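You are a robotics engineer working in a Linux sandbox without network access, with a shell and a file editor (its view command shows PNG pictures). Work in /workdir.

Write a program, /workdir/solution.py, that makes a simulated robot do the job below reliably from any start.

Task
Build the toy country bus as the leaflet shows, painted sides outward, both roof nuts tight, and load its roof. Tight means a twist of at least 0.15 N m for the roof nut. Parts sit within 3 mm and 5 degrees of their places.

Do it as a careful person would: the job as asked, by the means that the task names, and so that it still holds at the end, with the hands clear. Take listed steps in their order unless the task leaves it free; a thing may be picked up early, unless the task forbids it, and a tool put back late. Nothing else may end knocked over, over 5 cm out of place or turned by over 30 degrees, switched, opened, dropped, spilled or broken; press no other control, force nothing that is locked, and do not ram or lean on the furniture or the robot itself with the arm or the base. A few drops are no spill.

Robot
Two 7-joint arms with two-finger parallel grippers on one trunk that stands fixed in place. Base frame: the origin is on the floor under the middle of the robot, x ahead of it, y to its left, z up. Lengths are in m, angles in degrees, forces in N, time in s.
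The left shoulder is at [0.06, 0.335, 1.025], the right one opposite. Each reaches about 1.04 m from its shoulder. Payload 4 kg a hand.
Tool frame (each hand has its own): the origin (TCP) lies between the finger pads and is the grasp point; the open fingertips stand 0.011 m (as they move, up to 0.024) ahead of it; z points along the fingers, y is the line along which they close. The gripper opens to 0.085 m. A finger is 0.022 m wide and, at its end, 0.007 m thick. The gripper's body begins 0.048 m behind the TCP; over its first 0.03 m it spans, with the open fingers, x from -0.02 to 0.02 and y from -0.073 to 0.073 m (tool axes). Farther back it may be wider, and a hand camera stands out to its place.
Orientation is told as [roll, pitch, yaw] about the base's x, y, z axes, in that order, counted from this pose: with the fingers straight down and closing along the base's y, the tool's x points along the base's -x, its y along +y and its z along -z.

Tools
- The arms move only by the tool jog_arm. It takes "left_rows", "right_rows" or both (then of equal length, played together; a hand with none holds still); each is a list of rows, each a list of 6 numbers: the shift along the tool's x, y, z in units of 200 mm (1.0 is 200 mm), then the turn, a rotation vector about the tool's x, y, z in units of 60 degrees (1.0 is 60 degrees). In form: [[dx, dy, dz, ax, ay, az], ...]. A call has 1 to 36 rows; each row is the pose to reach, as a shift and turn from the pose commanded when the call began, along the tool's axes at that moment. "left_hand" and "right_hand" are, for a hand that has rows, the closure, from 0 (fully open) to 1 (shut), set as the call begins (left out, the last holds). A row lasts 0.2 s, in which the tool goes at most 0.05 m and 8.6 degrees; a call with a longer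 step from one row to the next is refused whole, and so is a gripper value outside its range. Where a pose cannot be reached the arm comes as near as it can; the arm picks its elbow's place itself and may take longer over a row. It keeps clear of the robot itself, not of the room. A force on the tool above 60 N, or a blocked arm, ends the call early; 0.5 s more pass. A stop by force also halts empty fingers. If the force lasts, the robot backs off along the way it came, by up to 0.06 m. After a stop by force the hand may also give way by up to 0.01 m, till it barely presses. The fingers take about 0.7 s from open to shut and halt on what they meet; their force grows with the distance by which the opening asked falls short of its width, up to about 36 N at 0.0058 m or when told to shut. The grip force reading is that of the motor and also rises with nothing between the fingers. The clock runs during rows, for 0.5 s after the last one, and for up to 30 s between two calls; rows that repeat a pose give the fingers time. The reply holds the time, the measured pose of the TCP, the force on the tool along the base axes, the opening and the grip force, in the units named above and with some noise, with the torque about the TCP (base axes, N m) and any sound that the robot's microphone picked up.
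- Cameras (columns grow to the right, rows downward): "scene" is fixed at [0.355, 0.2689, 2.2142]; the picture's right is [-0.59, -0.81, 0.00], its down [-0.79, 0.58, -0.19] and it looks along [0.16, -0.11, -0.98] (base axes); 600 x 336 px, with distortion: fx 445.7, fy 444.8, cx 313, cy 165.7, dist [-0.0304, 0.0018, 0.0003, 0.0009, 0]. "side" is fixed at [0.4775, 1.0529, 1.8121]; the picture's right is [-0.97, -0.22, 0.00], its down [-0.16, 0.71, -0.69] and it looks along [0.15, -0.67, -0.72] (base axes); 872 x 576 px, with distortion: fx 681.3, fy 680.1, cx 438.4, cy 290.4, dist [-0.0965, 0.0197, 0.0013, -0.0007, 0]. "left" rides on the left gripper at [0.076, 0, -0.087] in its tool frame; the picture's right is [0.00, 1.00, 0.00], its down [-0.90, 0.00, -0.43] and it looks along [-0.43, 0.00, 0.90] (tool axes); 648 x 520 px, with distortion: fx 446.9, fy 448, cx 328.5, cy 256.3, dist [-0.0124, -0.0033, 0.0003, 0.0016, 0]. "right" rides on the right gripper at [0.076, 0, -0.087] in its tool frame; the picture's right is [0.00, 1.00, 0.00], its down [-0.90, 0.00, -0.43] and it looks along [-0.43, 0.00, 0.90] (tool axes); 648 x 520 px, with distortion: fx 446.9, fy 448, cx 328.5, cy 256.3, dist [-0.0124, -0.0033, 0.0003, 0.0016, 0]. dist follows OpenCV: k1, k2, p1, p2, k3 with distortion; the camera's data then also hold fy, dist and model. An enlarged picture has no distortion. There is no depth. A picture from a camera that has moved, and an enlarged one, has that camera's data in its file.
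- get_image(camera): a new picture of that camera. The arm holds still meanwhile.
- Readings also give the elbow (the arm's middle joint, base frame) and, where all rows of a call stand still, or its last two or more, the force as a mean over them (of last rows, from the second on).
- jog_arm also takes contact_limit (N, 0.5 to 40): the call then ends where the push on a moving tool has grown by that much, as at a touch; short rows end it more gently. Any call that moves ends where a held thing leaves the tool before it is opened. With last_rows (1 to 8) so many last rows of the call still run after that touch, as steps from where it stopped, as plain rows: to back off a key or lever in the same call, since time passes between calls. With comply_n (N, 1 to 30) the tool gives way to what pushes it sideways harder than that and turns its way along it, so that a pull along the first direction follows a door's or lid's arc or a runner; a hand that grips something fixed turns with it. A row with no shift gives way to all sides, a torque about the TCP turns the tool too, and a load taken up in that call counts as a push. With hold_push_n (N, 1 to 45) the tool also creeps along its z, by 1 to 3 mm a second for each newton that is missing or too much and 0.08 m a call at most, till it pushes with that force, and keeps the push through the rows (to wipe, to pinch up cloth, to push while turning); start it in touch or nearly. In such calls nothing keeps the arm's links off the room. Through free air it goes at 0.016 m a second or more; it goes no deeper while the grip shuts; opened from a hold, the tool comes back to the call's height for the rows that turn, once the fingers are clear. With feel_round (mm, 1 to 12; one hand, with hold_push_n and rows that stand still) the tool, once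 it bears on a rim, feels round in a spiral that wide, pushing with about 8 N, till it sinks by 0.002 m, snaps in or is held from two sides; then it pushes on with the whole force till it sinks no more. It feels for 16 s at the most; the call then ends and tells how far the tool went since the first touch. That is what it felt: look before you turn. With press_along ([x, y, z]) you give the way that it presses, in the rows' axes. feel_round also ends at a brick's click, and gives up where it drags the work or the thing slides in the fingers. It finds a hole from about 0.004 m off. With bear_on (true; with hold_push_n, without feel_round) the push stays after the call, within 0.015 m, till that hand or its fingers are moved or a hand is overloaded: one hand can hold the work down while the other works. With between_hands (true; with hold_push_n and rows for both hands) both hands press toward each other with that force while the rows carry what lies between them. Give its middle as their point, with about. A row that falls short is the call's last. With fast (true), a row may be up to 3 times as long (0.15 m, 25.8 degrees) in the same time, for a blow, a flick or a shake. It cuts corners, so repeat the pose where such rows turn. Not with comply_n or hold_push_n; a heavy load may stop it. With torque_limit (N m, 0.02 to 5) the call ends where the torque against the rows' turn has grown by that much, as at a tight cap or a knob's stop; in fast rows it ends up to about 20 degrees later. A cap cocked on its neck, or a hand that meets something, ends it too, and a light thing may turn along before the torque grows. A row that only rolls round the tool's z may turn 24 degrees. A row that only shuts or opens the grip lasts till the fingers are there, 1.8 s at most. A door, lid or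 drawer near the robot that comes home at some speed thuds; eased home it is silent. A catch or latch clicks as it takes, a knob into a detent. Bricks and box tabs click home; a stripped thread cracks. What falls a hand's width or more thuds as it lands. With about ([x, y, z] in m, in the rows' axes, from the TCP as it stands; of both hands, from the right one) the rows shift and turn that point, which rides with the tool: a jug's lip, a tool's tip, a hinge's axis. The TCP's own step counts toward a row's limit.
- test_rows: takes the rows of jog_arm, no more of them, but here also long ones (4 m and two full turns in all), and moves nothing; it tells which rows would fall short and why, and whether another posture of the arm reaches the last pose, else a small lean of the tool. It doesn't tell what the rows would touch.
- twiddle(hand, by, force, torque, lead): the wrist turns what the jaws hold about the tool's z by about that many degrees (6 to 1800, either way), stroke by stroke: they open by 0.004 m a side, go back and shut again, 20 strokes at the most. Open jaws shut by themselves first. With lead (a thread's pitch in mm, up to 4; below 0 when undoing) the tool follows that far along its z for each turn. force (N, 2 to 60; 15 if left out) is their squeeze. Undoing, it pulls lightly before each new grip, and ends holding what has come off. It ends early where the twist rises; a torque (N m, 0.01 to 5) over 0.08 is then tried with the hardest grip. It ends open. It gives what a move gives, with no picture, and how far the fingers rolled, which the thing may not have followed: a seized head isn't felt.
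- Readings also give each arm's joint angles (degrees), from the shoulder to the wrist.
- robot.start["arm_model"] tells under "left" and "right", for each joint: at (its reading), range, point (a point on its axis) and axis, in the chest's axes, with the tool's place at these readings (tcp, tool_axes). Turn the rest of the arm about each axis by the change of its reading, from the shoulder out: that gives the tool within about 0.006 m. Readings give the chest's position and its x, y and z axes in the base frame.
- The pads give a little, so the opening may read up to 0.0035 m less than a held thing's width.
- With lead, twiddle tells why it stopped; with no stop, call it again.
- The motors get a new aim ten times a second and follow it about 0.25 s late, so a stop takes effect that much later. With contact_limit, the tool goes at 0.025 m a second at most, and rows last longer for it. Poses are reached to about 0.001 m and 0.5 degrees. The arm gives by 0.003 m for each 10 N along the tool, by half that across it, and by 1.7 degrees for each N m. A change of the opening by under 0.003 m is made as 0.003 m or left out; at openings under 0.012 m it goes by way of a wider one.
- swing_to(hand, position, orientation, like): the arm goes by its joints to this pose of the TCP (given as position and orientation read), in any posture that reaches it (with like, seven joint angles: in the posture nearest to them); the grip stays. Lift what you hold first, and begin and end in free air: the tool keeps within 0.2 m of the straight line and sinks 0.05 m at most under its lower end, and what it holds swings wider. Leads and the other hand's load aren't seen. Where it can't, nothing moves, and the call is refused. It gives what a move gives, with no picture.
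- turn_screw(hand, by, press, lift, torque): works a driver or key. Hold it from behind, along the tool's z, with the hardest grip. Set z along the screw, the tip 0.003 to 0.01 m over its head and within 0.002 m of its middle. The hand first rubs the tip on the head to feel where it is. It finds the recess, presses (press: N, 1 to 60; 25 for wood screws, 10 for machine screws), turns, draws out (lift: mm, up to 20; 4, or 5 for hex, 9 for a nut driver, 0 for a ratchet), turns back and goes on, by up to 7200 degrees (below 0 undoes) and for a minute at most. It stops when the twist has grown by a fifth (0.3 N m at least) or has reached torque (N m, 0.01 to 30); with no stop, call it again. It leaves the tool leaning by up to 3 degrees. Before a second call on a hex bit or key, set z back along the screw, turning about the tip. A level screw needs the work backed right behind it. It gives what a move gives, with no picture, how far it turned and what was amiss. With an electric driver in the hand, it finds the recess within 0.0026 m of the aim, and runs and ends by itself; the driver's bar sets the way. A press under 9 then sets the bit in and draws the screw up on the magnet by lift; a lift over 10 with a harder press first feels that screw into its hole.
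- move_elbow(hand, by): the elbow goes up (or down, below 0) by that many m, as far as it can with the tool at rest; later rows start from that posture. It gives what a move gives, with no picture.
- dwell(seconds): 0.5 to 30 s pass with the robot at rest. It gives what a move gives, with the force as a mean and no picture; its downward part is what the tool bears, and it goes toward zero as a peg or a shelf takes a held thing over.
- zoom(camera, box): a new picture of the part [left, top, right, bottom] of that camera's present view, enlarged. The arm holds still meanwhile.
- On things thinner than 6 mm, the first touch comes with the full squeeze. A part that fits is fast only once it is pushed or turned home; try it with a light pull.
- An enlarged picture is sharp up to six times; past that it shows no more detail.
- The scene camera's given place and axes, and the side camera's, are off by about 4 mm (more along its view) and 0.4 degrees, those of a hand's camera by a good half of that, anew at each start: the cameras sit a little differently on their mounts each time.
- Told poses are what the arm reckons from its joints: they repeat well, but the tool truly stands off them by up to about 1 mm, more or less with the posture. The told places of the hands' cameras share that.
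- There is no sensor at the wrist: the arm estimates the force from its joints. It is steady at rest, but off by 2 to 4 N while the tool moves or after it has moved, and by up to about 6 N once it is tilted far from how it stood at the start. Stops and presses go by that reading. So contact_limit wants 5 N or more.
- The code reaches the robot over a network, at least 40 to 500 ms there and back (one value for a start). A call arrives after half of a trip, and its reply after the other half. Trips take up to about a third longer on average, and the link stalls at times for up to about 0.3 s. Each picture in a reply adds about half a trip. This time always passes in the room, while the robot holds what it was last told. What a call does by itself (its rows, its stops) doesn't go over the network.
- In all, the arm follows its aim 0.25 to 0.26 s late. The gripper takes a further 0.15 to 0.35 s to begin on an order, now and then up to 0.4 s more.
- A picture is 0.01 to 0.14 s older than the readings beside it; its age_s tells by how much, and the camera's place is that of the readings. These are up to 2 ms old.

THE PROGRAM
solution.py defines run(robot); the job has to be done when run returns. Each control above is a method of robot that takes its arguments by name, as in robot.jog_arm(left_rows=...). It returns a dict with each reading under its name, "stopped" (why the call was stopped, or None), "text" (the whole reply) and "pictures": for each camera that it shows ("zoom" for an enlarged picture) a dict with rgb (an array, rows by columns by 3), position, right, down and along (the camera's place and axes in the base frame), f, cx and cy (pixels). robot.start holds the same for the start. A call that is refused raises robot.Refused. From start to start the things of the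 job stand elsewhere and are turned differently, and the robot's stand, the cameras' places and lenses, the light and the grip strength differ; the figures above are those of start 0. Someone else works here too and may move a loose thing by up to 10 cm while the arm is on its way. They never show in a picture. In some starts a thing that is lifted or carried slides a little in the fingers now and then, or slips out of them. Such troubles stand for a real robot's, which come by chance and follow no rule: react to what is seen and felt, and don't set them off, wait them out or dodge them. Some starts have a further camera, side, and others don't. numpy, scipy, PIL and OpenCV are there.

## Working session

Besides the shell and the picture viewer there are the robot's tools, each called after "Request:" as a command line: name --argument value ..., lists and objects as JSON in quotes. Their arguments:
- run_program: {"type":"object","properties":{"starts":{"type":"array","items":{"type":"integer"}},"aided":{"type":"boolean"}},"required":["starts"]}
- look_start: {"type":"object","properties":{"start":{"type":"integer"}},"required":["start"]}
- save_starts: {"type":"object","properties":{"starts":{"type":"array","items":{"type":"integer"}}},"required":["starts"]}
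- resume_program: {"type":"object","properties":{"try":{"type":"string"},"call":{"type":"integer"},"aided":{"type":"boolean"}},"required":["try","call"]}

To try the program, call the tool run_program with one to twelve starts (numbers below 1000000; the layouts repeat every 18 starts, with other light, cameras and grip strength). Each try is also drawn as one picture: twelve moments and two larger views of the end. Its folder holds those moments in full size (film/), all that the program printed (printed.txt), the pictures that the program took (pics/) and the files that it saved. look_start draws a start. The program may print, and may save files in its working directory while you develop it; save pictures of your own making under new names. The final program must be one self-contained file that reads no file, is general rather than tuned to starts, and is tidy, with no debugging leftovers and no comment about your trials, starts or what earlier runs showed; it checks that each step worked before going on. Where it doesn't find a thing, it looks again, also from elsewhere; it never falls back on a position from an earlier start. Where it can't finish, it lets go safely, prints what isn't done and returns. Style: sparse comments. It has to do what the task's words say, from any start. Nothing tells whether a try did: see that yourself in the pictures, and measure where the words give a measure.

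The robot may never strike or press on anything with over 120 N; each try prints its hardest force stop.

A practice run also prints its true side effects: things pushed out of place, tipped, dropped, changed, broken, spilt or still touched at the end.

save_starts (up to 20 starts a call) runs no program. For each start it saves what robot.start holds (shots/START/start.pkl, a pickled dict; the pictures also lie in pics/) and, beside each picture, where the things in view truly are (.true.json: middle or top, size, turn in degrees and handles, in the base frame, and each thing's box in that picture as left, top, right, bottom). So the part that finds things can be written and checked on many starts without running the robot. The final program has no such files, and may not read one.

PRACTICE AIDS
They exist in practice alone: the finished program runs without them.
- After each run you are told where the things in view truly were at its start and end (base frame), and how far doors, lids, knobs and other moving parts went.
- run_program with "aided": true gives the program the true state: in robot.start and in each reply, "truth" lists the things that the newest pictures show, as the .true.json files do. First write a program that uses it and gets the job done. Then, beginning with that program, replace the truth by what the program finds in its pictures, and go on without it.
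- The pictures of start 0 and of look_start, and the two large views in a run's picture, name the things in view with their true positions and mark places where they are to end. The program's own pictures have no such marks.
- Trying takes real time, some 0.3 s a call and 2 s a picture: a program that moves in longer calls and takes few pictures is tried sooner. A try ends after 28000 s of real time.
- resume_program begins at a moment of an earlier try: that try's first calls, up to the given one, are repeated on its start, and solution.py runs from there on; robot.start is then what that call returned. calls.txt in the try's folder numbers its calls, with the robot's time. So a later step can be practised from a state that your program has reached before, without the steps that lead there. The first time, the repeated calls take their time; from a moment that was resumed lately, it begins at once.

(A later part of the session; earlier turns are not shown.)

```bash
cd /workdir; cat src/p6_plan.py
```

```text
# ---------------------------------------------------------------- room for the hand, and ways to grasp

MARGINS = np.array([1, 2, 3, 5, 8, 12]) * MM
Plan = collections.namedtuple('Plan', 'merit arm start goal grasp width opening')


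class Relief:
    """The height of all that stands on the table, in 1 mm cells, widened by each of the margins."""

    def __init__(self, placed, table):
        self.corner = table[:2, 3] - (0.45, 0.65)
        height = np.full((900, 1300), table[2, 3], np.float32)
        for shape, T in placed:
            for solid in shape.body:
                cells = self.cells(apply(T, solid.points))
                (i, j), (k, m) = cells.min(0), cells.max(0) + 1
                places = np.stack(np.mgrid[i:k, j:m], -1) * MM + self.corner
                normals = solid.planes[:, :3] @ T[:3, :3].T
                rate = np.where(np.abs(normals[:, 2]) < 1e-6, 1e-6, normals[:, 2])
                levels = (normals @ T[:3, 3] - solid.planes[:, 3] - places @ normals[:, :2].T) / rate
                top, bottom = levels[..., rate > 0].min(-1), levels[..., rate < 0].max(-1)
                height[i:k, j:m] = np.maximum(height[i:k, j:m], np.where(top >= bottom, top, 0))
        self.maps = []
        for margin, step in zip(MARGINS, np.diff(MARGINS, prepend=0)):
            size = 2 * round(step / MM) + 1
            height = cv2.dilate(height, cv2.getStructuringElement(cv2.MORPH_ELLIPSE, (size, size)))
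            self.maps.append(height + np.float32(0.5 * MM + 0.4 * margin))

    def cells(self, points):
        return np.clip(np.rint((points[..., :2] - self.corner) / MM).astype(np.int32), 0, (899, 1299))

    def distances(self):
        bare = self.maps[0] < self.maps[0].min() + MM
        return cv2.distanceTransform(bare.astype(np.uint8), cv2.DIST_L2, 5) * MM

    def clearance(self, points):
        """The level distance from a cloud of points to the nearest thing."""
        cells = self.cells(points)
        return self.distances[cells[..., 0], cells[..., 1]].min(-1)

    def lift(self, points, grade=-1):
        """How far a cloud of points must rise to keep that margin; below zero it may sink."""
        cells = self.cells(points)
        return (self.maps[grade][cells[..., 0], cells[..., 1]] - points[..., 2]).max(-1)


@functools.lru_cache(None)
def hand_cloud(millimetres):
    """Points on the fingers, and on the rest of the hand, in the tool frame."""
    solids = gripper(millimetres).body
    return (np.vstack([solid.sample(4 * MM) for solid in solids[:4]]),
            np.vstack([solid.sample((9 if solid.radius < 0.1 else 20) * MM) for solid in solids[4:]]))


def hand_lift(relief, opening, axes, places, grade):
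    """How far the hand, turned so and put at each of the places, must rise to keep a margin."""
    fingers, rest = hand_cloud(round(min(opening, WIDE) / MM))
    return np.maximum(relief.lift(places[:, None] + fingers @ axes.T, grade),
                      relief.lift(places[:, None] + rest @ axes.T, min(grade + 2, len(MARGINS) - 1)))


@functools.lru_cache(None)
def faces(shape):
    """Pairs of opposite faces that the pads can take: axis, middle, width, and a 1 mm map of them.

    The map reads 1 where both pads bear, and far below zero where something stands in their way."""
    spans = {(axis, *np.round([solid.points[:, axis].min(), solid.points[:, axis].max()], 4))
             for solid in shape.body if solid.radius > min(15 * MM, 0.9 * shape.radius) or solid.paint == 'brass'
             for axis in range(3)}
    spans |= {(axis, -high, high) for axis, low, high in spans if (axis, -high, -low) in spans}
    found = []
    for axis, low, high in sorted(spans):
        if 5.5 * MM < high - low < 76 * MM:
            plane = np.delete(np.arange(3), axis)
            corner, end = shape.points.min(0)[plane] - 1.5 * MM, shape.points.max(0)[plane] + 2 * MM
            grid = np.stack(np.meshgrid(*map(np.arange, corner, end, (MM, MM)), indexing='ij'), -1)
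            inside = [shape.holds(np.insert(grid, axis, level, -1))
                      for level in (low + 0.6 * MM, high - 0.6 * MM, low - 0.8 * MM, high + 0.8 * MM)]
            bearing = (inside[0] & inside[1]) - 1000.0 * (inside[2] | inside[3])
            if (bearing > 0).sum() > 30:
                found.append((axis, (low + high) / 2, high - low, corner, bearing))
    return found


@functools.lru_cache(50)
def holds(shape, up, leans):
    """Ways to hold a shape whose up is given: width, tool axes, TCP places and their merits, in its frame."""
    up, found = unit(up), []
    for axis, middle, width, corner, bearing in faces(shape):
        closing = np.eye(3)[axis]
        if abs(closing @ up) > 0.72 or (shape.is_round and axis == 0):
            continue
        plane = np.delete(np.arange(3), axis)
        rise = unit(up - closing * (closing @ up))
        side = np.cross(closing, rise)
        patch = np.insert(corner + np.argwhere(bearing > 0) * MM, axis, middle, 1)
        top, tip = (patch @ rise).max(), fingertip(width)
        centre = np.clip(shape.middle @ side, (patch @ side).min(), (patch @ side).max())
        along = centre + np.r_[-85:-30:10, -25:26:2.5, 35:90:10] * MM
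        along = along[(along > (patch @ side).min() - 25 * MM) & (along < (patch @ side).max() + 25 * MM)]
        u, v = np.meshgrid(along, top + np.arange(-10 * MM, tip, MM), indexing='ij')
        places = closing * middle + u.reshape(-1, 1) * side + v.reshape(-1, 1) * rise
        s, t = np.mgrid[-10:11:2, 1:37:2].reshape(2, -1) * MM
        for lean in np.radians(leans):
            ahead = side * np.sin(lean) - rise * np.cos(lean)
            across = np.cross(closing, ahead)
            pad = places[:, None] + s[:, None] * across + (tip - t)[:, None] * ahead
            cells = np.clip(np.rint((pad[..., plane] - corner) / MM).astype(int), 0, np.array(bearing.shape) - 1)
            touch = bearing[cells[..., 0], cells[..., 1]]
            area = 4 * np.where(touch > 0, t < 30 * MM, touch).sum(1)
            good = (area > 30) & ((touch > 0) @ t > 3.3 * MM * (touch > 0).sum(1))
            if good.any():
                share = np.maximum(touch[good], 0) / np.maximum(touch[good], 0).sum(1, keepdims=True)
                arm = np.einsum('ij,ijk->ik', share, pad[good]) - shape.middle
                merit = (4 * np.sqrt(np.minimum(area[good], 300) / 300) - 0.08 * np.abs(arm @ side) / MM
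                         - 0.01 * np.abs(arm @ rise) / MM - 0.1 * np.maximum(share @ t / MM - 16, 0)
                         - 1.5 * lean ** 2 - 4 * (closing @ up) ** 2)
                if shape.is_round and axis == 1:
                    aside = np.abs((places[good] - shape.middle) @ across) / MM
                    merit -= 0.3 * np.maximum(aside - 4, 0) if lean else 100 * (aside > 1)
                found += [(width, np.c_[sign * across, sign * closing, ahead], places[good], merit) for sign in (1, -1)]
    return sorted(found, key=lambda hold: -hold[3].max())


def room(relief, T, axes, places, openings):
    """For each TCP place on a part at T, the number of margins that the hand keeps there."""
    places = apply(T, places)
    _, first, column = np.unique(relief.cells(places) @ (1300, 1), return_index=True, return_inverse=True)
    kept = np.zeros(len(places), int)
    for grade, opening in enumerate(openings):
        floor = places[first, 2] + hand_lift(relief, opening, T[:3, :3] @ axes, places[first], grade)
        kept += (kept == grade) & (places[:, 2] >= floor[column])
        if kept.max() <= grade:
            break
    return kept


def strain(rise):
    """The cost of leaning the hand, from the upward part of its z axis."""
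    lean = np.arccos(np.clip(-rise, -1, 1))
    return 1.5 * lean ** 2 + 10 * max(lean - 0.95, 0) ** 2


def dread(arm, tool, failures):
    """The cost of a hand pose like those of grasps that have failed; one failure may be chance."""
    return 2 * max(sum(max(1 - gap(tool, T)[1] / 60, 0) for other, T in failures if other is arm) - 1, 0)


def best_plan(arms, shape, starts, goals, before, after, failures=(), leans=range(-60, 61, 5)):
    """The best way to take a part from one of its start poses to one of the goals, or None.

    Starts and goals are (pose, cost) pairs. before and after are the reliefs at the two ends."""
    worth = np.array([-np.inf, -3.0, -1.2, -0.5, 0.0])
    up = starts[0][0][2, :3]
    best = Plan(-20, *[None] * 6)
    for width, axes, places, merit in holds(shape, tuple(up.round(2)), leans):
        if merit.max() < best.merit:
            break
        level = [(T, cost + max(strain(T[2, :3] @ axes[:, 2]) - strain(up @ axes[:, 2]), 0))
                 for T, cost in goals if T[2, :3] @ axes[:, 2] < -0.15 and abs(T[2, :3] @ axes[:, 1]) < 0.2]
        openings = [width + 2 * margin + 2 * MM for margin in MARGINS[:4] if width + 2 * margin <= WIDE]
        ends = [(starts, before, openings), (level, after, [width + 4.5 * MM] * 4)]
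        sample, rooms = frame(places[merit.argmax()], axes), {}
        for arm in arms if level else ():
            total, picks = merit, []
            for end, (poses, relief, widths) in enumerate(ends):
                values = np.full((len(poses), len(places)), -np.inf)
                for k, (T, cost) in enumerate(poses):
                    tool = T @ sample
                    slack = arm.ease(tool)
                    if slack > -15 * MM:
                        if (end, k) not in rooms:
                            rooms[end, k] = room(relief, T, axes, places, widths)
                        low_view = max(66 * MM - tool[2, :3] @ CAMERA[:3, 3], 0) / (20 * MM)
                        sight_line = np.linspace(apply(T, (0, 0, 15 * MM)), (tool @ CAMERA)[:3, 3], 30)
                        risk = relief.lift(sight_line, 0) > 0 if end else dread(arm, tool, failures)
                        values[k] = worth[rooms[end, k]] - cost - low_view - risk + min(slack - 25 * MM, 0) / (25 * MM)
                total, picks = total + values.max(0), picks + [values.argmax(0)]
                if total.max() < best.merit:
                    break
            else:
                for n in np.argsort(-total)[:12]:
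                    grasp, start, goal = frame(places[n], axes), starts[picks[0][n]][0], level[picks[1][n]][0]
                    if total[n] > best.merit and min(arm.ease(start @ grasp), arm.ease(goal @ grasp)) > 0:
                        best = Plan(total[n], arm, start, goal, grasp, width, min(WIDE, openings[rooms[0, picks[0][n]][n] - 1]))
    return best if best.arm else None
```

```bash
cd /workdir; cat src/p7_bench.py
```

```text
# ---------------------------------------------------------------- the table and what is known to be on it

TABLE = frame((0.87, 0.08, 0.74))
SEARCH_ORDER = ['chassis', 'roof', 'leaflet', 'tailboard', 'windscreen', 'bonnet', *(f'{paint} seat' for paint in SEAT_X),
                'board', 'board', 'crest', 'ladder', 'grille', 'sack', 'oranges', 'suitcase', 'nut', 'nut', 'wheel', 'churn']
SURE, PLAIN = 0.68, 0.78
LIKELY, FOUND, CERTAIN = 1.0, 1.45, 2.0
SAG, PLAY, THREAD = 9 * MM, 3.5 * MM, 6 * MM


class Thing:
    """A part. Once it is fitted, base is what it stands on and step is its place in STEPS."""

    def __init__(self, kind):
        self.kind, self.shape = kind, SHAPES[kind]
        self.pose, self.base, self.step = None, None, None
        self.failures = []

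    @property
    def middle(self):
        return apply(self.pose, self.shape.middle)

    @property
    def stands(self):
        return self.pose[2, 2] > 0.9


class Bench:
    """Keeps track of the things and moves the arms among them."""

    def __init__(self, robot):
        self.robot = robot
        self.arms = [Arm(robot, hand) for hand in HANDS]
        self.table = TABLE
        self.things = [Thing(kind) for kind in SEARCH_ORDER]
        self.chassis, self.roof, self.leaflet = self.things[:3]
        self.active, self.assemblies = None, {}

    @property
    def level(self):
        return self.table[2, 3]

    def family(self, thing):
        """The thing and all that is fitted on it."""
        return [thing] + [rider for part in self.things if part.base is thing for rider in self.family(part)]

    def loose(self):
        return [thing for thing in self.things[1:] if not thing.base and thing is not self.leaflet]

    def site(self, step):
        """What the part of a step stands on, and its place there."""
        _, base, (x, y, z, yaw) = STEPS[step]
        return getattr(self, base), upright(x * MM, y * MM, z * MM, yaw)

    def sits(self, thing, step):
        """Whether a part is on the pegs of that step, or a nut on its stud."""
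        base, place = self.site(step)
        above, beside = thing.shape.misfit(thing.pose, base.pose @ place)
        return thing.stands and beside < PLAY and abs(above) < PLAY + THREAD * (thing.kind == 'nut')

    def join(self, thing, step):
        base, place = self.site(step)
        thing.pose, thing.base, thing.step = base.pose @ place, base, step

    def put(self, thing, T):
        """Gives the thing a new pose; all that is joined to it goes along."""
        shift = T @ inv(thing.pose)
        for member in self.family(self.chassis if thing.base else thing):
            member.pose = shift @ member.pose

    def placed(self, without=()):
        return [(t.shape, t.pose) for t in self.things if t.pose is not None and t not in without]

    def relief(self, without=()):
        return Relief(self.placed([*without, *(arm.held for arm in self.arms)]), self.table)

    def assembly(self, members):
        """One shape for things that are fitted together, in the frame of the first."""
        key = tuple((member, member.step) for member in members)
        if len(members) == 1:
            return members[0].shape
        if key not in self.assemblies:
            back = inv(members[0].pose)
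            self.assemblies[key] = Shape([solid.moved(back @ t.pose) for t in members for solid in t.shape.solids], 3.0)
        return self.assemblies[key]

    # ------------------------------------------------------------ moving

    def headroom(self, arm, relief, T, opening=None, grade=-1, sag=0.0):
        """How far the hand, with what it holds, must rise from the pose to stand clear."""
        lift = max(hand_lift(relief, width, T[:3, :3], T[None, :3, 3], grade % len(MARGINS))[0]
                   for width in {arm.width, opening or arm.width})
        return max(lift, relief.lift(apply(T @ arm.grip, arm.held.shape.cloud), grade) + sag) if arm.held else lift

    def move(self, arm, goal, opening=None, **options):
        """A straight move in free air."""
        stopped = arm.glide(goal, opening, **options)
        if stopped and stopped != 'out of reach':
            raise Trouble(f'the {arm.hand} arm was stopped: {stopped}')
        if arm.held and not arm.grips():
            raise Trouble(f'the {arm.held.kind} left the hand')
        arm.settle()

    def travel(self, arm, goal, opening=None):
        """Up, across and down to the goal, which the hand must be able to reach from above."""
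        if self.active not in (None, arm):
            self.park(self.active)
        self.active = arm
        relief, start = self.relief(), arm.tool
        way = [arm.within(T) for T in [start] + arm.line(arm.aim, goal, 12 * MM)]
        height = max(T[2, 3] + self.headroom(arm, relief, T, opening, sag=SAG) for T in way)
        if height > start[2, 3] + MM:
            self.move(arm, raised(arm.aim @ arm.bias, height - start[2, 3]))
        self.move(arm, raised(goal, max(0, height - goal[2, 3])), opening)
        if height > goal[2, 3] + 0.2 * MM:
            self.move(arm, goal, step=30 * MM)

    def park(self, arm):
        self.active = None
        self.travel(arm, tool_pose((0.42, 0.55 * arm.side, 1.03), 180, (0, -15)))
        self.active = None

    # ------------------------------------------------------------ looking

    def view_from(self, eye, target, arms=None):
        """A picture by whichever open hand gets there most easily."""
        poses = {arm: arm.viewpoint(eye, target) for arm in arms or self.arms}
        arm = max(poses, key=lambda a: min(a.slack(poses[a]), 30 * MM) + 5 * MM * (a is self.active))
        goal = arm.within(poses[arm])
        self.travel(arm, raised(goal, max(0, self.headroom(arm, self.relief(), goal, WIDE))), WIDE)
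        return arm, arm.picture()

    def look_at(self, target, offsets, arms=None):
        eyes = (np.minimum(target + offset, (0.82, 1, 2)) for offset in offsets)
        return [arm.view(picture) for arm, picture in (self.view_from(eye, target, arms) for eye in eyes)]

    def look_round(self, target, distance):
        return self.look_at(target, distance * unit([(0, 0.5, 1), (0.2, 0, 1), (-0.6, 0, 1), (0, -0.5, 1)]))

    def overview(self, shift=0.0):
        """Views of the whole table from above and from its near side."""
        x = self.table[0, 3] - 0.16 + shift
        views = []
        for arm, rows in zip(self.arms, ((0.1, 0.3, 0.5), (0.0, -0.17, -0.34))):
            stations = [((0.43, rows[0] + 0.1 * arm.side, self.level + 0.36), (x + 0.07, rows[0], self.level))]
            stations += [((x, y + shift, self.level + 0.41), (x, y + shift, self.level)) for y in rows]
            pictures = [self.view_from(eye, target, [arm])[1] for eye, target in stations]
            arm.calibrate(pictures)
            views += [arm.view(picture) for picture in pictures]
        return views

    def sights(self, views, without):
        sights = [Colours(view, self.table) for view in views]
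        for sight in sights:
            sight.expect(self.placed(without))
        return sights

    def survey(self):
        """Finds the table and everything on it."""
        for shift in (0.0, -0.05, 0.03):
            views = self.overview(shift)
            self.table = fit(SHAPES['table'], TABLE, views, np.r_[10 * MM, 10 * MM, 0.1 * MM, np.radians([0.01, 0.01, 1])]).pose
            self.park(self.active)
            scene = View(self.robot.get_image(camera='scene')['pictures']['scene'])
            sights = [Colours(view, self.table) for view in views + [scene]]
            for thing in sorted(self.things, key=lambda t: t.pose is None):
                if thing.pose is None:
                    found = (search(sights, thing.shape, self.table, self.placed(), range(-135, -44, 5)) if thing is self.leaflet
                             else search(sights[:-1], thing.shape, self.table, self.placed()))
                    thing.pose = found[0][1] if found and found[0][0] > FOUND else None
                for sight in sights if thing.pose is not None else ():
                    sight.open &= ~silhouette(sight.view, thing.shape, thing.pose, LEAFLET_FRINGE if thing is self.leaflet else 1)
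            missing = [thing.kind for thing in self.things if thing.pose is None and thing is not self.leaflet]
            if not missing:
                break
        else:
            raise Trouble(f'these were not found: {", ".join(missing)}')
        for thing in self.loose():
            self.orient(thing, views)
            if thing.kind in ALIKE_BOTH_WAYS and thing.pose[:3, 0] @ self.chassis.pose[:3, 0] < 0:
                thing.pose = thing.pose @ turn('z', 180)

    def look_across(self, thing):
        across = thing.pose[:3, int(thing.kind == 'board')]
        return self.look_at(thing.middle, [0.24 * UP + side * 0.13 * across for side in (1, -1)])

    def orient(self, thing, views):
        """Tells a standing part's front from its back by its mark."""
        if thing.shape.mark and thing.stands:
            score = mark_score(self.sights(views, [thing]), thing.shape, thing.pose)
            if abs(score) < 0.7:
                score += 2 * mark_score(self.sights(self.look_across(thing), [thing]), thing.shape, thing.pose)
            if score < -0.3:
                thing.pose = thing.pose @ turn('z', 180)

    def reorient(self, thing, views):
        """Like orient, for a part that may have tumbled and have its holes on top."""
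        self.orient(thing, views)
        if thing.kind in HOLES and thing.stands and hole_shade(views, thing.shape, thing.pose, HOLES[thing.kind]) < 0.65:
            middle = frame(thing.shape.middle)
            thing.pose = thing.pose @ middle @ turn('y' if thing.kind == 'board' else 'x', 180) @ inv(middle)

    def refit(self, shape, T, views, near, far, without, axes=None, latest=None):
        """A fit with the usual doubt, or where that is clearly better a wide one from the latest pose."""
        others = self.placed(without)
        close = fit(shape, T, views, near, others, axes)
        wide = fit(shape, T if latest is None else latest, views, far, others, axes)
        gain = wide.extent * (wide.quality - 0.6) - close.extent * (close.quality - 0.6)
        if wide.quality > close.quality + 0.05 and gain > 0.06 * close.extent + 5:
            return fit(shape, wide.pose, views, near, others, axes)
        return close

    def confirm(self, thing, *views):
        """Corrects the pose of a thing, and of what is fitted on it. False if it isn't there."""
        members = self.family(thing)
        shape = self.assembly(members)
        askew = thing in self.loose() and shape.offset(thing.pose, shape.laid(thing.pose, self.level)) > PLAY
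        near, far = (np.r_[mm * MM, mm * MM, 0.8 * MM, np.radians([1.0 if askew else 0.15] * 2),
                           min(mm * MM / shape.radius, np.radians(degrees))] for mm, degrees in ((1.5, 1.5), (8, 8)))
        T, quality, _ = self.refit(shape, thing.pose, views, near, far, members)
        if quality > SURE:
            self.put(thing, T)
        return quality > SURE

    def confirm_held(self, arm, view):
        """Corrects where the held part sits in the fingers. False if it isn't seen there."""
        thing = arm.held
        sag, closing = 2.0 if thing is self.roof else 0.3, view.tool[:3, 1]
        level = unit(np.cross(closing, UP))
        axes = np.c_[level, closing, np.cross(level, closing)]
        near, far = (np.r_[along * MM, 0.3 * MM, down * MM, np.radians([sag, degrees, 0.3])]
                     for along, down, degrees in ((1, 1, 0.7), (3, 6, 5)))
        pads = frame((0, 0, fingertip(arm.span) - 8 * MM))
        for swings in ([0], range(-96, 97, 12)):
            guesses = (view.tool @ pads @ turn('y', swing) @ inv(pads) @ arm.grip for swing in swings)
            fits = [self.refit(thing.shape, view.tool @ arm.first_grip, [view], near, far, [thing], axes, T) for T in guesses]
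            T, quality, _ = max(fits, key=lambda found: (found.quality - SURE) * found.extent)
            if quality > SURE:
                arm.grip = inv(view.tool) @ T
                break
        thing.pose = view.tool @ arm.grip
        return quality > SURE

    def refind(self, thing, views):
        """Searches for a part that isn't where it was: in these views, then on the whole table."""
        shape, last = thing.shape, thing.pose
        for everywhere in (False, True):
            views = views + self.overview() if everywhere else views
            sights, others = self.sights(views, [thing]), self.placed([thing])
            places = [*blobs(sights, shape, self.relief([thing]), self.table),
                      *(apply(T, shape.middle) for _, T in search(sights, shape, self.table, others)[:1])]
            merit, thing.pose = search_freely(sights, shape, places, self.level, others, last)
            if merit > LIKELY:
                close = self.look_round(thing.middle, 0.15 + shape.radius)
                merit, thing.pose = search_freely(self.sights(close, [thing]), shape, [thing.middle], self.level, others, thing.pose)
                if merit > (FOUND if everywhere else CERTAIN):
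                    self.confirm(self.chassis, *close)
                    return self.reorient(thing, close)
            thing.pose = last
        raise Trouble(f'the {thing.kind} was not found')

    def refind_bus(self):
        """Searches round about the bus's last place."""
        views, bus, last = self.overview(), self.family(self.chassis), self.chassis.pose
        sights, T = self.sights(views, bus), last
        for step, yaws in ((25, range(-45, 46, 9)), (8, range(-12, 13, 4)), (3, range(-4, 5, 2))):
            T = sweep(sights, self.assembly(bus), T, step * MM, yaws, None)[0][2]
        self.put(self.chassis, T)
        if not self.confirm(self.chassis, *views):
            self.put(self.chassis, last)
            raise Trouble('the bus was not found')

    def has_moved(self, thing, views):
        members = self.family(thing)
        shape = self.assembly(members)
        T, quality, extent = fit(shape, thing.pose, views, spread(1, 1), self.placed(members))
        return extent > 60 and (quality < SURE or bool(thing.base) and shape.offset(T, thing.pose) > 5 * MM)

    def review(self, focus):
        """Looks again at a thing and at all that is near it, and searches for what has moved."""
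        views = self.look_round(focus.middle, 0.38)
        if not self.confirm(self.chassis, *views) and self.has_moved(self.chassis, views):
            self.refind_bus()
        others = [t for t in self.loose() if t is not focus]
        if focus in self.loose():
            self.refind(focus, views)
        others += [t for t in self.things if t.base and self.family(t) == [t] and not (self.roof.base and t.step in LOCKED_IN)]
        for thing in (t for t in others if self.has_moved(t, views)):
            step, thing.base, thing.step = thing.step, None, None
            with contextlib.suppress(Trouble):
                self.refind(thing, views)
            if step is not None and self.sits(thing, step):
                self.join(thing, step)
```

```bash
cd /workdir; cat src/p8_job.py
```

```text
# ---------------------------------------------------------------- building the bus

PEG, STUD = 9 * MM, 16 * MM
TOUCH, PATIENCE, AWKWARD = 6, 12, -2.5
BERTH, SIDELONG = (-0.255, -0.11, 0), (-0.12, 0, 0.17)
HANDLES = {'bonnet': 0.5, 'windscreen': 1.0, 'orange seat': 0.0, 'purple seat': 0.2}
DROPS = {'board': 11 * MM}
SEARCH = [(0, 0, 0), (0, 0, 0), (1.5, 0, 0), (-1.5, 0, 0), (0, 1.5, 0), (0, -1.5, 0),
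          (3, 0, 0), (-3, 0, 0), (0, 0, 1.5), (0, 0, -1.5)]
TORQUE, PROOF, PITCH = 0.3, 0.23, 1 * MM


def variants(shape, T, half=False):
    """The poses that come to the same as T."""
    spins = range(0, 180 if half else 360, 30) if shape.is_round and abs(T[2, 2]) > 0.995 else [0]
    return [T @ turn('z', angle) for angle in spins]


class Builder(Bench):
    def __init__(self, robot):
        super().__init__(robot)
        self.focus, self.attempt = self.chassis, None

    # ------------------------------------------------------------ taking and standing down

    def plan(self, thing, goals, start=None, **limits):
        """The best way to carry a thing, from its own place or another, to one of the goals."""
        after = self.relief([thing])
        start = thing.pose if start is None else start
        before = Relief(self.placed([thing]) + [(thing.shape, start)], self.table)
        starts = [(T, 0.0) for T in variants(thing.shape, start, half=True)]
        return best_plan(self.arms, thing.shape, starts, goals, before, after, thing.failures, **limits)

    def failure(self, text):
        """A trouble that may lie with the latest grasp."""
        self.focus.failures.append(self.attempt)
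        return Trouble(text)

    def take(self, thing, plan):
        """Looks at the thing from close by and grasps it."""
        arm, twirl = plan.arm, inv(thing.pose) @ plan.start
        self.focus, self.attempt = thing, (arm, plan.start @ plan.grasp)
        if arm.bend < 0:
            self.park(arm)
            arm.unwind()
        for back in (35 * MM, 90 * MM):
            look = plan.start @ plan.grasp @ frame((0, 0, -back))
            look = raised(look, max(0, self.headroom(arm, self.relief(), look, plan.opening)))
            self.travel(arm, arm.within(look), plan.opening)
            if seen := self.confirm(thing.base or thing, arm.look()):
                break
        if not seen or thing.shape.offset(thing.pose @ twirl, plan.start) > 7 * MM:
            raise Trouble(f'the {thing.kind} is not where it was')
        thing.pose = thing.pose @ twirl
        goal = thing.pose @ plan.grasp
        self.travel(arm, raised(goal, max(8 * MM, self.headroom(arm, self.relief(), goal, grade=4))))
        if arm.glide(goal, step=10 * MM, contact_limit=TOUCH) and arm.tool[2, 3] > goal[2, 3] + 3 * MM:
            raise self.failure(f'the fingers did not get down to the {thing.kind}')
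        arm.span = plan.width
        if arm.jaws(0) > plan.width + 2 * MM or not arm.grips():
            arm.jaws(plan.opening)
            raise self.failure(f'the fingers missed the {thing.kind}')
        arm.held, slip = thing, untwist(inv(arm.tool) @ goal) * (1, 0, 1, 0, 1, 0)
        arm.grip = arm.first_grip = twist(slip) @ inv(plan.grasp)

    def let_go(self, arm, play=5 * MM):
        arm.held.pose, arm.held = arm.tool @ arm.grip, None
        arm.jaws(min(WIDE, arm.span + play))

    def set_down(self, arm, goal):
        """Lays the held part on the table and sees that it stays as laid."""
        thing = arm.held
        self.travel(arm, raised(goal @ inv(arm.grip), 15 * MM))
        for _ in range(3):
            self.confirm_held(arm, arm.look())
            if gap(thing.pose, goal)[1] < 3:
                break
            self.travel(arm, raised(goal @ inv(arm.grip), 15 * MM))
        self.move(arm, raised(goal @ inv(arm.grip), 6 * MM))
        arm.glide(raised(goal @ inv(arm.grip), -6 * MM), step=3 * MM, contact_limit=TOUCH)
        self.let_go(arm, 10 * MM)
        thing.pose = thing.shape.laid(thing.pose, self.level)
        self.move(arm, arm.within(arm.tool @ frame((0, 0, -35 * MM))), step=15 * MM)
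        if not self.confirm(thing, arm.look()):
            raise self.failure(f'the {thing.kind} did not stay as it was laid')

    def spots(self, thing, rests, banned=(), elbow_room=45 * MM):
        """Free places on the table, the handiest first: for each, the thing's poses there with their costs."""
        shape, relief = thing.shape, Relief(self.placed([thing]) + list(banned), self.table)
        grid = table_grid(self.table, 12 * MM)[:28].reshape(-1, 3)
        stances = [(turn('z', yaw_of(self.chassis.pose) + angle) @ rest, 0 if shape.is_round else abs(angle) / 90)
                   for rest in rests for angle in (0, -30, 30, -60, 60, -90, 90, -120, 120, -150, 150, 180)]
        gaps = []
        for T, _ in stances:
            points = grid[:, None] + apply(T, shape.cloud[::4])
            gaps.append(relief.clearance(points) * on_table(self.table, points, 15 * MM).all(1))
        far = np.min([np.linalg.norm((grid - arm.shoulder)[:, :2], axis=1) for arm in self.arms], axis=0)
        brink = np.abs(apply(inv(self.table), grid)[:, :2]) - SHAPES['table'].points.max(0)[:2]
        edge = np.maximum(brink + (elbow_room, 100 * MM), 0) @ (1, 0.5)
        score = (np.minimum(gaps[0], elbow_room) - 0.5 * np.maximum(far - 0.63, 0) - edge
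                 - 0.04 * np.linalg.norm(grid - thing.pose[:3, 3], axis=1)) - (gaps[0] < 15 * MM)
        while score.max() > -0.2:
            k = score.argmax()
            yield [(frame(grid[k]) @ T, cost) for (T, cost), left in zip(stances, gaps) if left[k] >= 15 * MM]
            score[np.linalg.norm(grid - grid[k], axis=1) < elbow_room + 5 * MM] = -1

    def leading_to(self, thing, stances, goals, **limits):
        """Those of the stances from which one carry reaches a goal, each with the cost of that."""
        plans = ((T, self.plan(thing, goals, T, **limits)) for T, _ in stances)
        return [(T, 2 - plan.merit / 2) for T, plan in plans if plan]

    def stages(self, thing, banned, choose):
        """The sets of poses by way of which a thing comes to stand in a free place, the last set first."""
        for turnings, elbow_room in ((0, 45 * MM), (3, 80 * MM)):
            rests = thing.shape.rests if turnings else thing.shape.rests[:1]
            for stances in itertools.islice(self.spots(thing, rests, banned, elbow_room), 12):
                stages = [self.plan(thing, stances) and choose([stance for stance in stances if stance[0][2, 2] > 0.99])]
                while stages[-1]:
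                    if self.plan(thing, stages[-1]):
                        return stages
                    stances = [stance for stance in stances if not any(stance[0] is T for T, _ in stages[-1])]
                    stages.append(len(stages) <= turnings and self.leading_to(thing, stances, stages[-1]))

    def carry(self, thing, stages):
        fallen = not thing.stands
        for goals in reversed(stages):
            plan = self.plan(thing, goals)
            if not plan:
                raise Trouble(f'no grasp serves to turn the {thing.kind}')
            self.take(thing, plan)
            self.set_down(plan.arm, plan.goal)
        if fallen and thing.shape.mark:
            self.reorient(thing, self.look_across(thing))
            if not thing.stands:
                raise Trouble(f'the {thing.kind} stands on its head')

    def shove(self, thing, distance=55 * MM):
        """Pushes a part toward the open with the shut fingers."""
        points, others, everything = apply(thing.pose, thing.shape.cloud), self.relief([thing]), self.relief()
        middle = np.r_[thing.middle[:2], max(points[:, 2].min(), self.level) + fingertip(0) + 4 * MM]
        pushes = []
        for arm, angle, roll in itertools.product(self.arms, range(0, 360, 15), range(0, 360, 90)):
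            way, side, _ = turn('z', angle)[:3, :3].T
            rear = ((points - middle) @ way)[np.abs((points - middle) @ side) < 12 * MM].min() - 9 * MM
            places = middle + np.outer(rear + np.linspace(-10 * MM, distance, 8), way)
            start, end = (tool_pose(place, angle + roll) for place in places[[0, -1]])
            if (min(arm.ease(start), arm.ease(end)) > 0 and on_table(self.table, points + distance * way, 20 * MM).all()
                    and hand_lift(everything, 0, start[:3, :3], places[:1], 1)[0] < 0
                    and hand_lift(others, 0, start[:3, :3], places, 1).max() < 0):
                jam = sum(max(others.lift(points + share * distance * way, 0), 0) for share in (0.5, 1))
                pushes.append((others.clearance(points + distance * way) - jam, arm, start, end))
        if pushes:
            _, arm, start, end = max(pushes, key=lambda push: push[0])
            self.focus = thing
            arm.jaws(0)
            self.travel(arm, raised(start, np.ptp(points[:, 2]) + 10 * MM))
            if not arm.glide(start, step=10 * MM, contact_limit=TOUCH):
                arm.glide(end, step=10 * MM, contact_limit=TOUCH)
                arm.glide(frame(unit((start - end)[:3, 3]) * 10 * MM) @ arm.tool, contact_limit=TOUCH)
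            self.move(arm, raised(arm.tool, 120 * MM))

    def restand(self, thing, banned=(), choose=list):
        """Stands a loose thing upright in a free place, turning it over step by step if it has fallen.

        Where the hand has no room for that, a neighbour is moved away first, or else the thing is pushed free."""
        relief = Relief([(thing.shape, thing.pose)], self.table)
        gaps = {t: relief.clearance(apply(t.pose, t.shape.cloud)) for t in self.loose() if t is not thing}
        neighbours = sorted((t for t in gaps if gaps[t] < 50 * MM), key=gaps.get)
        while not (stages := self.stages(thing, banned, choose)):
            if not neighbours:
                self.shove(thing)
                raise Trouble(f'the hand had no room to grasp the {thing.kind}')
            other = neighbours.pop(0)
            if stages := self.stages(other, [*banned, (other.shape, other.pose)], list):
                self.carry(other, stages)
        self.carry(thing, stages)

    def put_aside(self, arm):
        """Lays down what the hand holds, where that is easiest with the grip as it is."""
        thing, relief = arm.held, self.relief()
        self.confirm_held(arm, arm.look())

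        def effort(goal):
            tool = goal @ inv(arm.grip)
            return max(hand_lift(relief, arm.span + 10 * MM, tool[:3, :3], tool[None, :3, 3], 1)[0], 0) + max(10 * MM - arm.ease(tool), 0)

        spots = itertools.islice(self.spots(thing, [thing.shape.rest_like(thing.pose)]), 12)
        self.set_down(arm, min((T for stances in spots for T, _ in stances), key=effort))

    # ------------------------------------------------------------ fitting parts

    def line_up(self, arm, base, place, height):
        """Brings the held part to that height over its place, going by the pictures."""
        thing = arm.held
        for _ in range(4):
            view = arm.look()
            if not self.confirm_held(arm, view):
                raise Trouble(f'the {thing.kind} is not seen in the fingers')
            if thing is not self.roof and not self.confirm(base, view):
                raise Trouble('the bus is not seen under the hand')
            goal = base.pose @ place
            above, beside = thing.shape.misfit(thing.pose, goal)
            if above < height + 4 * MM and beside < 0.7 * MM:
                return
            if above > height + 4 * MM or beside > 3 * MM:
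                self.move(arm, raised(goal, max(height, (thing.pose - goal)[2, 3])) @ inv(arm.grip))
            if arm.glide(raised(goal, height) @ inv(arm.grip), step=10 * MM, contact_limit=TOUCH):
                self.move(arm, raised(arm.tool, 6 * MM))
            elif above < height + 4 * MM and beside < 2 * MM:
                return
            arm.settle()

    def hover(self, arm, goal, height):
        """Carries the held part over the goal, or a little aside where something tall is close."""
        relief = self.relief()
        poses = [goal @ frame((x * MM, 0, 0)) @ inv(arm.grip) for x in (0, 8, -8)]
        heights = [max(height, self.headroom(arm, relief, T, grade=3)) for T in poses]
        k = np.argmin(np.add(heights, (0, 30 * MM, 30 * MM)))
        self.travel(arm, arm.within(raised(poses[k], heights[k])))

    def insert(self, arm, base, place, drop):
        """Lowers the held part onto its pegs, trying round about them if it misses."""
        thing = arm.held
        height = max((STUD if thing is self.roof else PEG) + 3 * MM, drop + MM)
        floor = (base.pose @ place @ inv(arm.grip))[2, 3] + drop
        self.hover(arm, base.pose @ place, height + 7 * MM)
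        closing = yaw_of(inv(arm.grip) @ turn('z', 90))
        for along, across, swivel in SEARCH:
            shift = apply(turn('z', closing), (across * MM, along * MM, 0))
            aim = place @ upright(*shift, np.degrees(swivel * MM / thing.shape.radius))
            self.line_up(arm, base, aim, height)
            if self.slide_home(arm, base.pose @ aim, floor) if drop else self.lower_home(arm, base, aim):
                return
            self.move(arm, raised(arm.tool, max(height - (thing.pose - base.pose @ place)[2, 3], 4 * MM)))
        raise self.failure(f'the {thing.kind} did not go onto its pegs')

    def lower_home(self, arm, base, place):
        """The pegs need no push, and a push on an overhang would tip the bus."""
        low, unslid = (raised(base.pose @ place, MM) @ inv(grip) for grip in (arm.grip, arm.first_grip))
        low[2, 3] = min(low[2, 3], unslid[2, 3] + MM)
        arm.glide(low, step=2 * MM, contact_limit=TOUCH)
        view = arm.look()
        seen = self.confirm_held(arm, view) and (arm.held is self.roof or self.confirm(base, view))
        return seen and arm.held.shape.misfit(arm.held.pose, base.pose @ place)[0] < 4.5 * MM

    def slide_home(self, arm, goal, floor):
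        """Where the fingers can't follow the part down, it slides onto its pegs between them."""
        low = goal @ inv(arm.grip)
        low[2, 3] = max(low[2, 3], floor)
        arm.glide(low, step=3 * MM, contact_limit=TOUCH)
        arm.jaws(arm.span + 2.5 * MM)
        top = apply(goal, arm.held.shape.points)[:, 2].max()
        over = raised(low, top + 3.5 * MM - apply(low, hand_cloud(12)[0])[:, 2].min())
        arm.glide(over)
        if arm.jaws(0) < arm.span - 5 * MM:
            arm.glide(raised(over, -9 * MM), step=3 * MM, contact_limit=15)
            arm.glide(over)
            arm.grip = inv(arm.tool) @ goal
            return True
        arm.jaws(arm.span + 2.5 * MM)
        arm.glide(raised(low, floor - low[2, 3]), step=3 * MM, contact_limit=TOUCH)
        arm.jaws(0)
        arm.held.pose = raised(goal, PEG - 2 * MM)
        arm.grip = arm.first_grip = inv(arm.tool) @ arm.held.pose
        return False

    def set_on_stud(self, arm, base, place):
        self.hover(arm, base.pose @ place, 18 * MM)
        self.line_up(arm, base, place, 11 * MM)
        arm.glide(raised(base.pose @ place, 2 * MM) @ inv(arm.grip), step=3 * MM, contact_limit=TOUCH)

    def screw_down(self, arm, base, place):
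        """Turns the nut in the fingers until it is down and has twice withstood the twist.

        A weak grip slips on the tight nut at the full torque, so the proof is made with less."""
        nut, arm.held, stops, rolled = arm.held, None, 0, 0
        for _ in range(9):
            angle, tight = arm.tighten(PROOF if stops or rolled / 360 * PITCH > THREAD else TORQUE, PITCH)
            stops, rolled = (stops + 1) * tight, rolled + angle
            view = arm.look()
            self.confirm(base, view)
            seat = base.pose @ place
            guess = raised(seat, np.clip(arm.tool[2, 3] - fingertip(arm.span) - seat[2, 3] - 3 * MM, 0, THREAD))
            T, quality, _ = fit(nut.shape, guess, [view], np.r_[0.4 * MM, 0.4 * MM, 3 * MM, np.radians([0.1, 0.1, 15])],
                                self.placed([nut]))
            nut.pose = T if quality > SURE else guess
            height = (nut.pose - seat)[2, 3]
            if stops >= 2 and (height < PLAY or rolled / 360 * PITCH > THREAD - 2 * MM):
                return
            if quality < SURE and not tight:
                break
            self.move(arm, tool_pose(seat[:3, 3] + (max(height, 0) + 3 * MM + fingertip(arm.span)) * UP, arm.attitude(arm.aim)[0]))
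        raise Trouble('the nut did not come down tight')

    def see_home(self, thing, base, place, view):
        thing.pose = base.pose @ place
        self.confirm(base, view)
        thing.pose, quality, _ = self.refit(thing.shape, base.pose @ place, [view], spread(0.8, 0.6), spread(4, 4), [thing])
        return (quality > (SURE if thing.kind == 'nut' else PLAIN)
                and max(thing.shape.misfit(thing.pose, base.pose @ place)) < PLAY)

    def check(self, arm, thing, base, place):
        """Draws the hand back and sees from above and from the side whether the part sits in its place."""
        thing.pose = base.pose @ place
        self.move(arm, raised(arm.tool, 30 * MM))
        if not (self.see_home(thing, base, place, arm.look())
                and self.see_home(thing, base, place, *self.look_at(thing.middle, [SIDELONG], [arm]))):
            raise self.failure(f'the {thing.kind} does not sit in its place')

    def fetch(self, thing, goal):
        """The plan that takes a part to its place, after standing it elsewhere if no grasp serves both ends."""
        limits = dict(leans=(0,)) if thing.kind == 'nut' else {}
        goals = [(raised(T, DROPS.get(thing.kind, 0)), 0) for T in variants(thing.shape, goal)]
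        plan = (thing.pose[2, 2] > 0.995 if thing.shape.is_round else thing.stands) and self.plan(thing, goals, **limits)
        if not plan or plan.merit < AWKWARD:
            self.restand(thing, choose=lambda stances: self.leading_to(thing, stances, goals, **limits))
            plan = self.plan(thing, goals, **limits)
        if not plan:
            raise Trouble(f'no grasp takes the {thing.kind} to its place')
        return plan

    def install(self, thing, step):
        (base, place), seated = self.site(step), self.sits(thing, step)
        if seated:
            thing.pose = raised(base.pose @ place, max((thing.pose - base.pose @ place)[2, 3], 0))
        plan = self.fetch(thing, base.pose @ place)
        arm, drop = plan.arm, DROPS.get(thing.kind, 0)
        place = inv(base.pose) @ raised(plan.goal, -drop)
        if thing is self.roof:
            self.travel(arm, arm.within(raised(plan.goal @ plan.grasp, 20 * MM)), WIDE)
            self.confirm(base, arm.look())
        self.take(thing, plan)
        if thing.kind == 'nut':
            if not seated:
                self.set_on_stud(arm, base, place)
            self.screw_down(arm, base, place)
        else:
            self.insert(arm, base, place, drop)
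            self.let_go(arm)
        self.check(arm, thing, base, place)

    # ------------------------------------------------------------ bringing the bus within reach

    def drag(self, goal):
        """Slides the bus to the goal by a part that is fitted on it, if one can be grasped."""
        bus, shift = self.family(self.chassis), goal @ inv(self.chassis.pose)
        before, after = self.relief(), self.relief(bus)
        plans = {t: best_plan(self.arms, t.shape, [(t.pose, HANDLES[t.kind])], [(shift @ t.pose, 0)], before, after)
                 for t in bus if t.kind in HANDLES}
        handle = max((t for t in plans if plans[t]), key=lambda t: plans[t].merit, default=None)
        if not handle:
            return
        arm, relative = plans[handle].arm, inv(self.chassis.pose) @ handle.pose
        self.take(handle, plans[handle])
        arm.held, tool = None, goal @ relative @ inv(arm.grip)
        arm.glide(raised(tool, arm.tool[2, 3] - tool[2, 3]), step=12 * MM)
        T = arm.tool @ arm.grip @ inv(relative)
        self.put(self.chassis, upright(*T[:2, 3], goal[2, 3], yaw_of(T)))
        arm.jaws(plans[handle].opening)
        self.move(arm, raised(arm.tool, 45 * MM))
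        if not self.confirm(self.chassis, arm.look()):
            raise Trouble('the bus did not follow the hand')

    def swept(self, goal):
        """The chassis's poses on its way to the goal."""
        T = self.chassis.pose
        return [upright(*(T + share * (goal - T))[:3, 3], yaw_of(T) + share * wrap(yaw_of(goal) - yaw_of(T)))
                for share in np.linspace(0, 1, 9)]

    def nudge(self):
        """Draws the bus as near to the shoulders as the loose things allow."""
        relief, T = self.relief(self.family(self.chassis)), self.chassis.pose
        outline = self.chassis.shape.cloud[::3]
        needed = min(38 * MM, relief.clearance(apply(T, outline)))

        def effort(U):
            places = apply(U, np.array([(-158, 0, 0), (SEAT_X['green'], 0, 0), (SEAT_X['teal'], 0, 0)]) * MM)
            reach = np.min([np.linalg.norm((places - arm.shoulder)[:, :2], axis=1) for arm in self.arms], axis=0)
            return np.maximum(reach - 0.68, 0).sum() + 0.1 * gap(T, U)[0] + abs(wrap(yaw_of(U) + 90)) * 0.5 * MM

        poses = [frame((-dx * MM, dy * MM, 0)) @ T @ turn('z', angle)
                 for dx in range(0, 130, 8) for dy in range(-20, 110, 10) for angle in range(-12, 13, 3)]
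        for goal in sorted(poses, key=effort):
            if effort(goal) > effort(T) - 25 * MM:
                return
            if (relief.clearance(apply(goal, outline)) >= needed
                    and min(relief.clearance(apply(U, outline)) for U in self.swept(goal)) > 8 * MM):
                return self.drag(goal)

    def berth_pose(self):
        """Where both hands reach the bus from straight above."""
        return upright(*apply(self.table, BERTH)[:2], self.chassis.pose[2, 3], yaw_of(self.table) - 90)

    def clear_lane(self, things, goal):
        """Stands aside those of the things that lie on the bus's way to the goal."""
        lane = [(self.chassis.shape, T) for T in self.swept(self.berth_pose()) + [self.chassis.pose]]
        relief = Relief([(self.chassis.shape, T) for T in self.swept(goal)], self.table)
        for thing in sorted(things, key=lambda t: t.pose[0, 3]):
            if relief.clearance(apply(thing.pose, thing.shape.cloud)) < 12 * MM:
                self.restand(thing, lane)

    def make_way(self, thing):
        """Brings the bus nearer, as far as the next part needs it, and keeps it free of loose things."""
        berth = self.berth_pose()
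        if thing.kind == 'green seat':
            self.clear_lane([t for t in self.loose() if t.kind == 'board'], berth)
        if thing.kind in ('grille', 'green seat'):
            self.nudge()
        if thing.kind in ('board', 'roof') and self.chassis.shape.offset(self.chassis.pose, berth) > 30 * MM:
            self.clear_lane(self.loose(), berth)
            self.drag(berth)
        self.clear_lane([t for t in self.loose() if t is not thing], self.chassis.pose)

    # ------------------------------------------------------------ the job

    def steps_left(self):
        return [k for k in range(len(STEPS)) if k not in [thing.step for thing in self.things]]

    def do_step(self, step):
        parts = [thing for thing in self.loose() if thing.kind == STEPS[step][0]]
        thing = self.focus = max(parts, key=lambda t: (self.sits(t, step), t is self.focus))
        if not self.sits(thing, step):
            self.make_way(thing)
        if thing.kind == 'nut' or not self.sits(thing, step):
            self.install(thing, step)
        self.join(thing, step)

    def empty_hands(self):
        for arm in (a for a in self.arms if a.held):
            arm.jaws(0)
            if arm.grips():
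                self.put_aside(arm)
            else:
                self.let_go(arm)

    def build(self):
        """Works through the steps. After any trouble, before the roof and at the end, it takes a new look at things."""
        self.survey()
        troubles, unsure = collections.Counter(), False
        while self.steps_left() or unsure:
            try:
                if unsure:
                    self.empty_hands()
                    self.review(self.focus if self.steps_left() else self.chassis)
                    unsure = False
                else:
                    self.do_step(self.steps_left()[0])
                    unsure = [STEPS[step][0] for step in self.steps_left()[:1]] in ([], ['roof'])
            except Trouble as trouble:
                print(f'Trouble: {trouble}.')
                unsure = True
            troubles[len(self.steps_left())] += unsure
            if max(troubles.values()) > PATIENCE:
                return

    def finish(self):
        """Lets go, draws the hands clear and tells what is left undone."""
        with contextlib.suppress(Trouble):
            self.empty_hands()
        for arm in self.arms:
            with contextlib.suppress(Trouble):
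                self.park(arm)
        left = [STEPS[step][0] for step in self.steps_left()]
        print(f'Not done. Still to be fitted: {", ".join(left)}.' if left else 'The bus is built and loaded.')


def run(robot):
    builder = Builder(robot)
    try:
        builder.build()
    except Exception as reason:
        print(f'Stopping: {reason}.')
    builder.finish()
```

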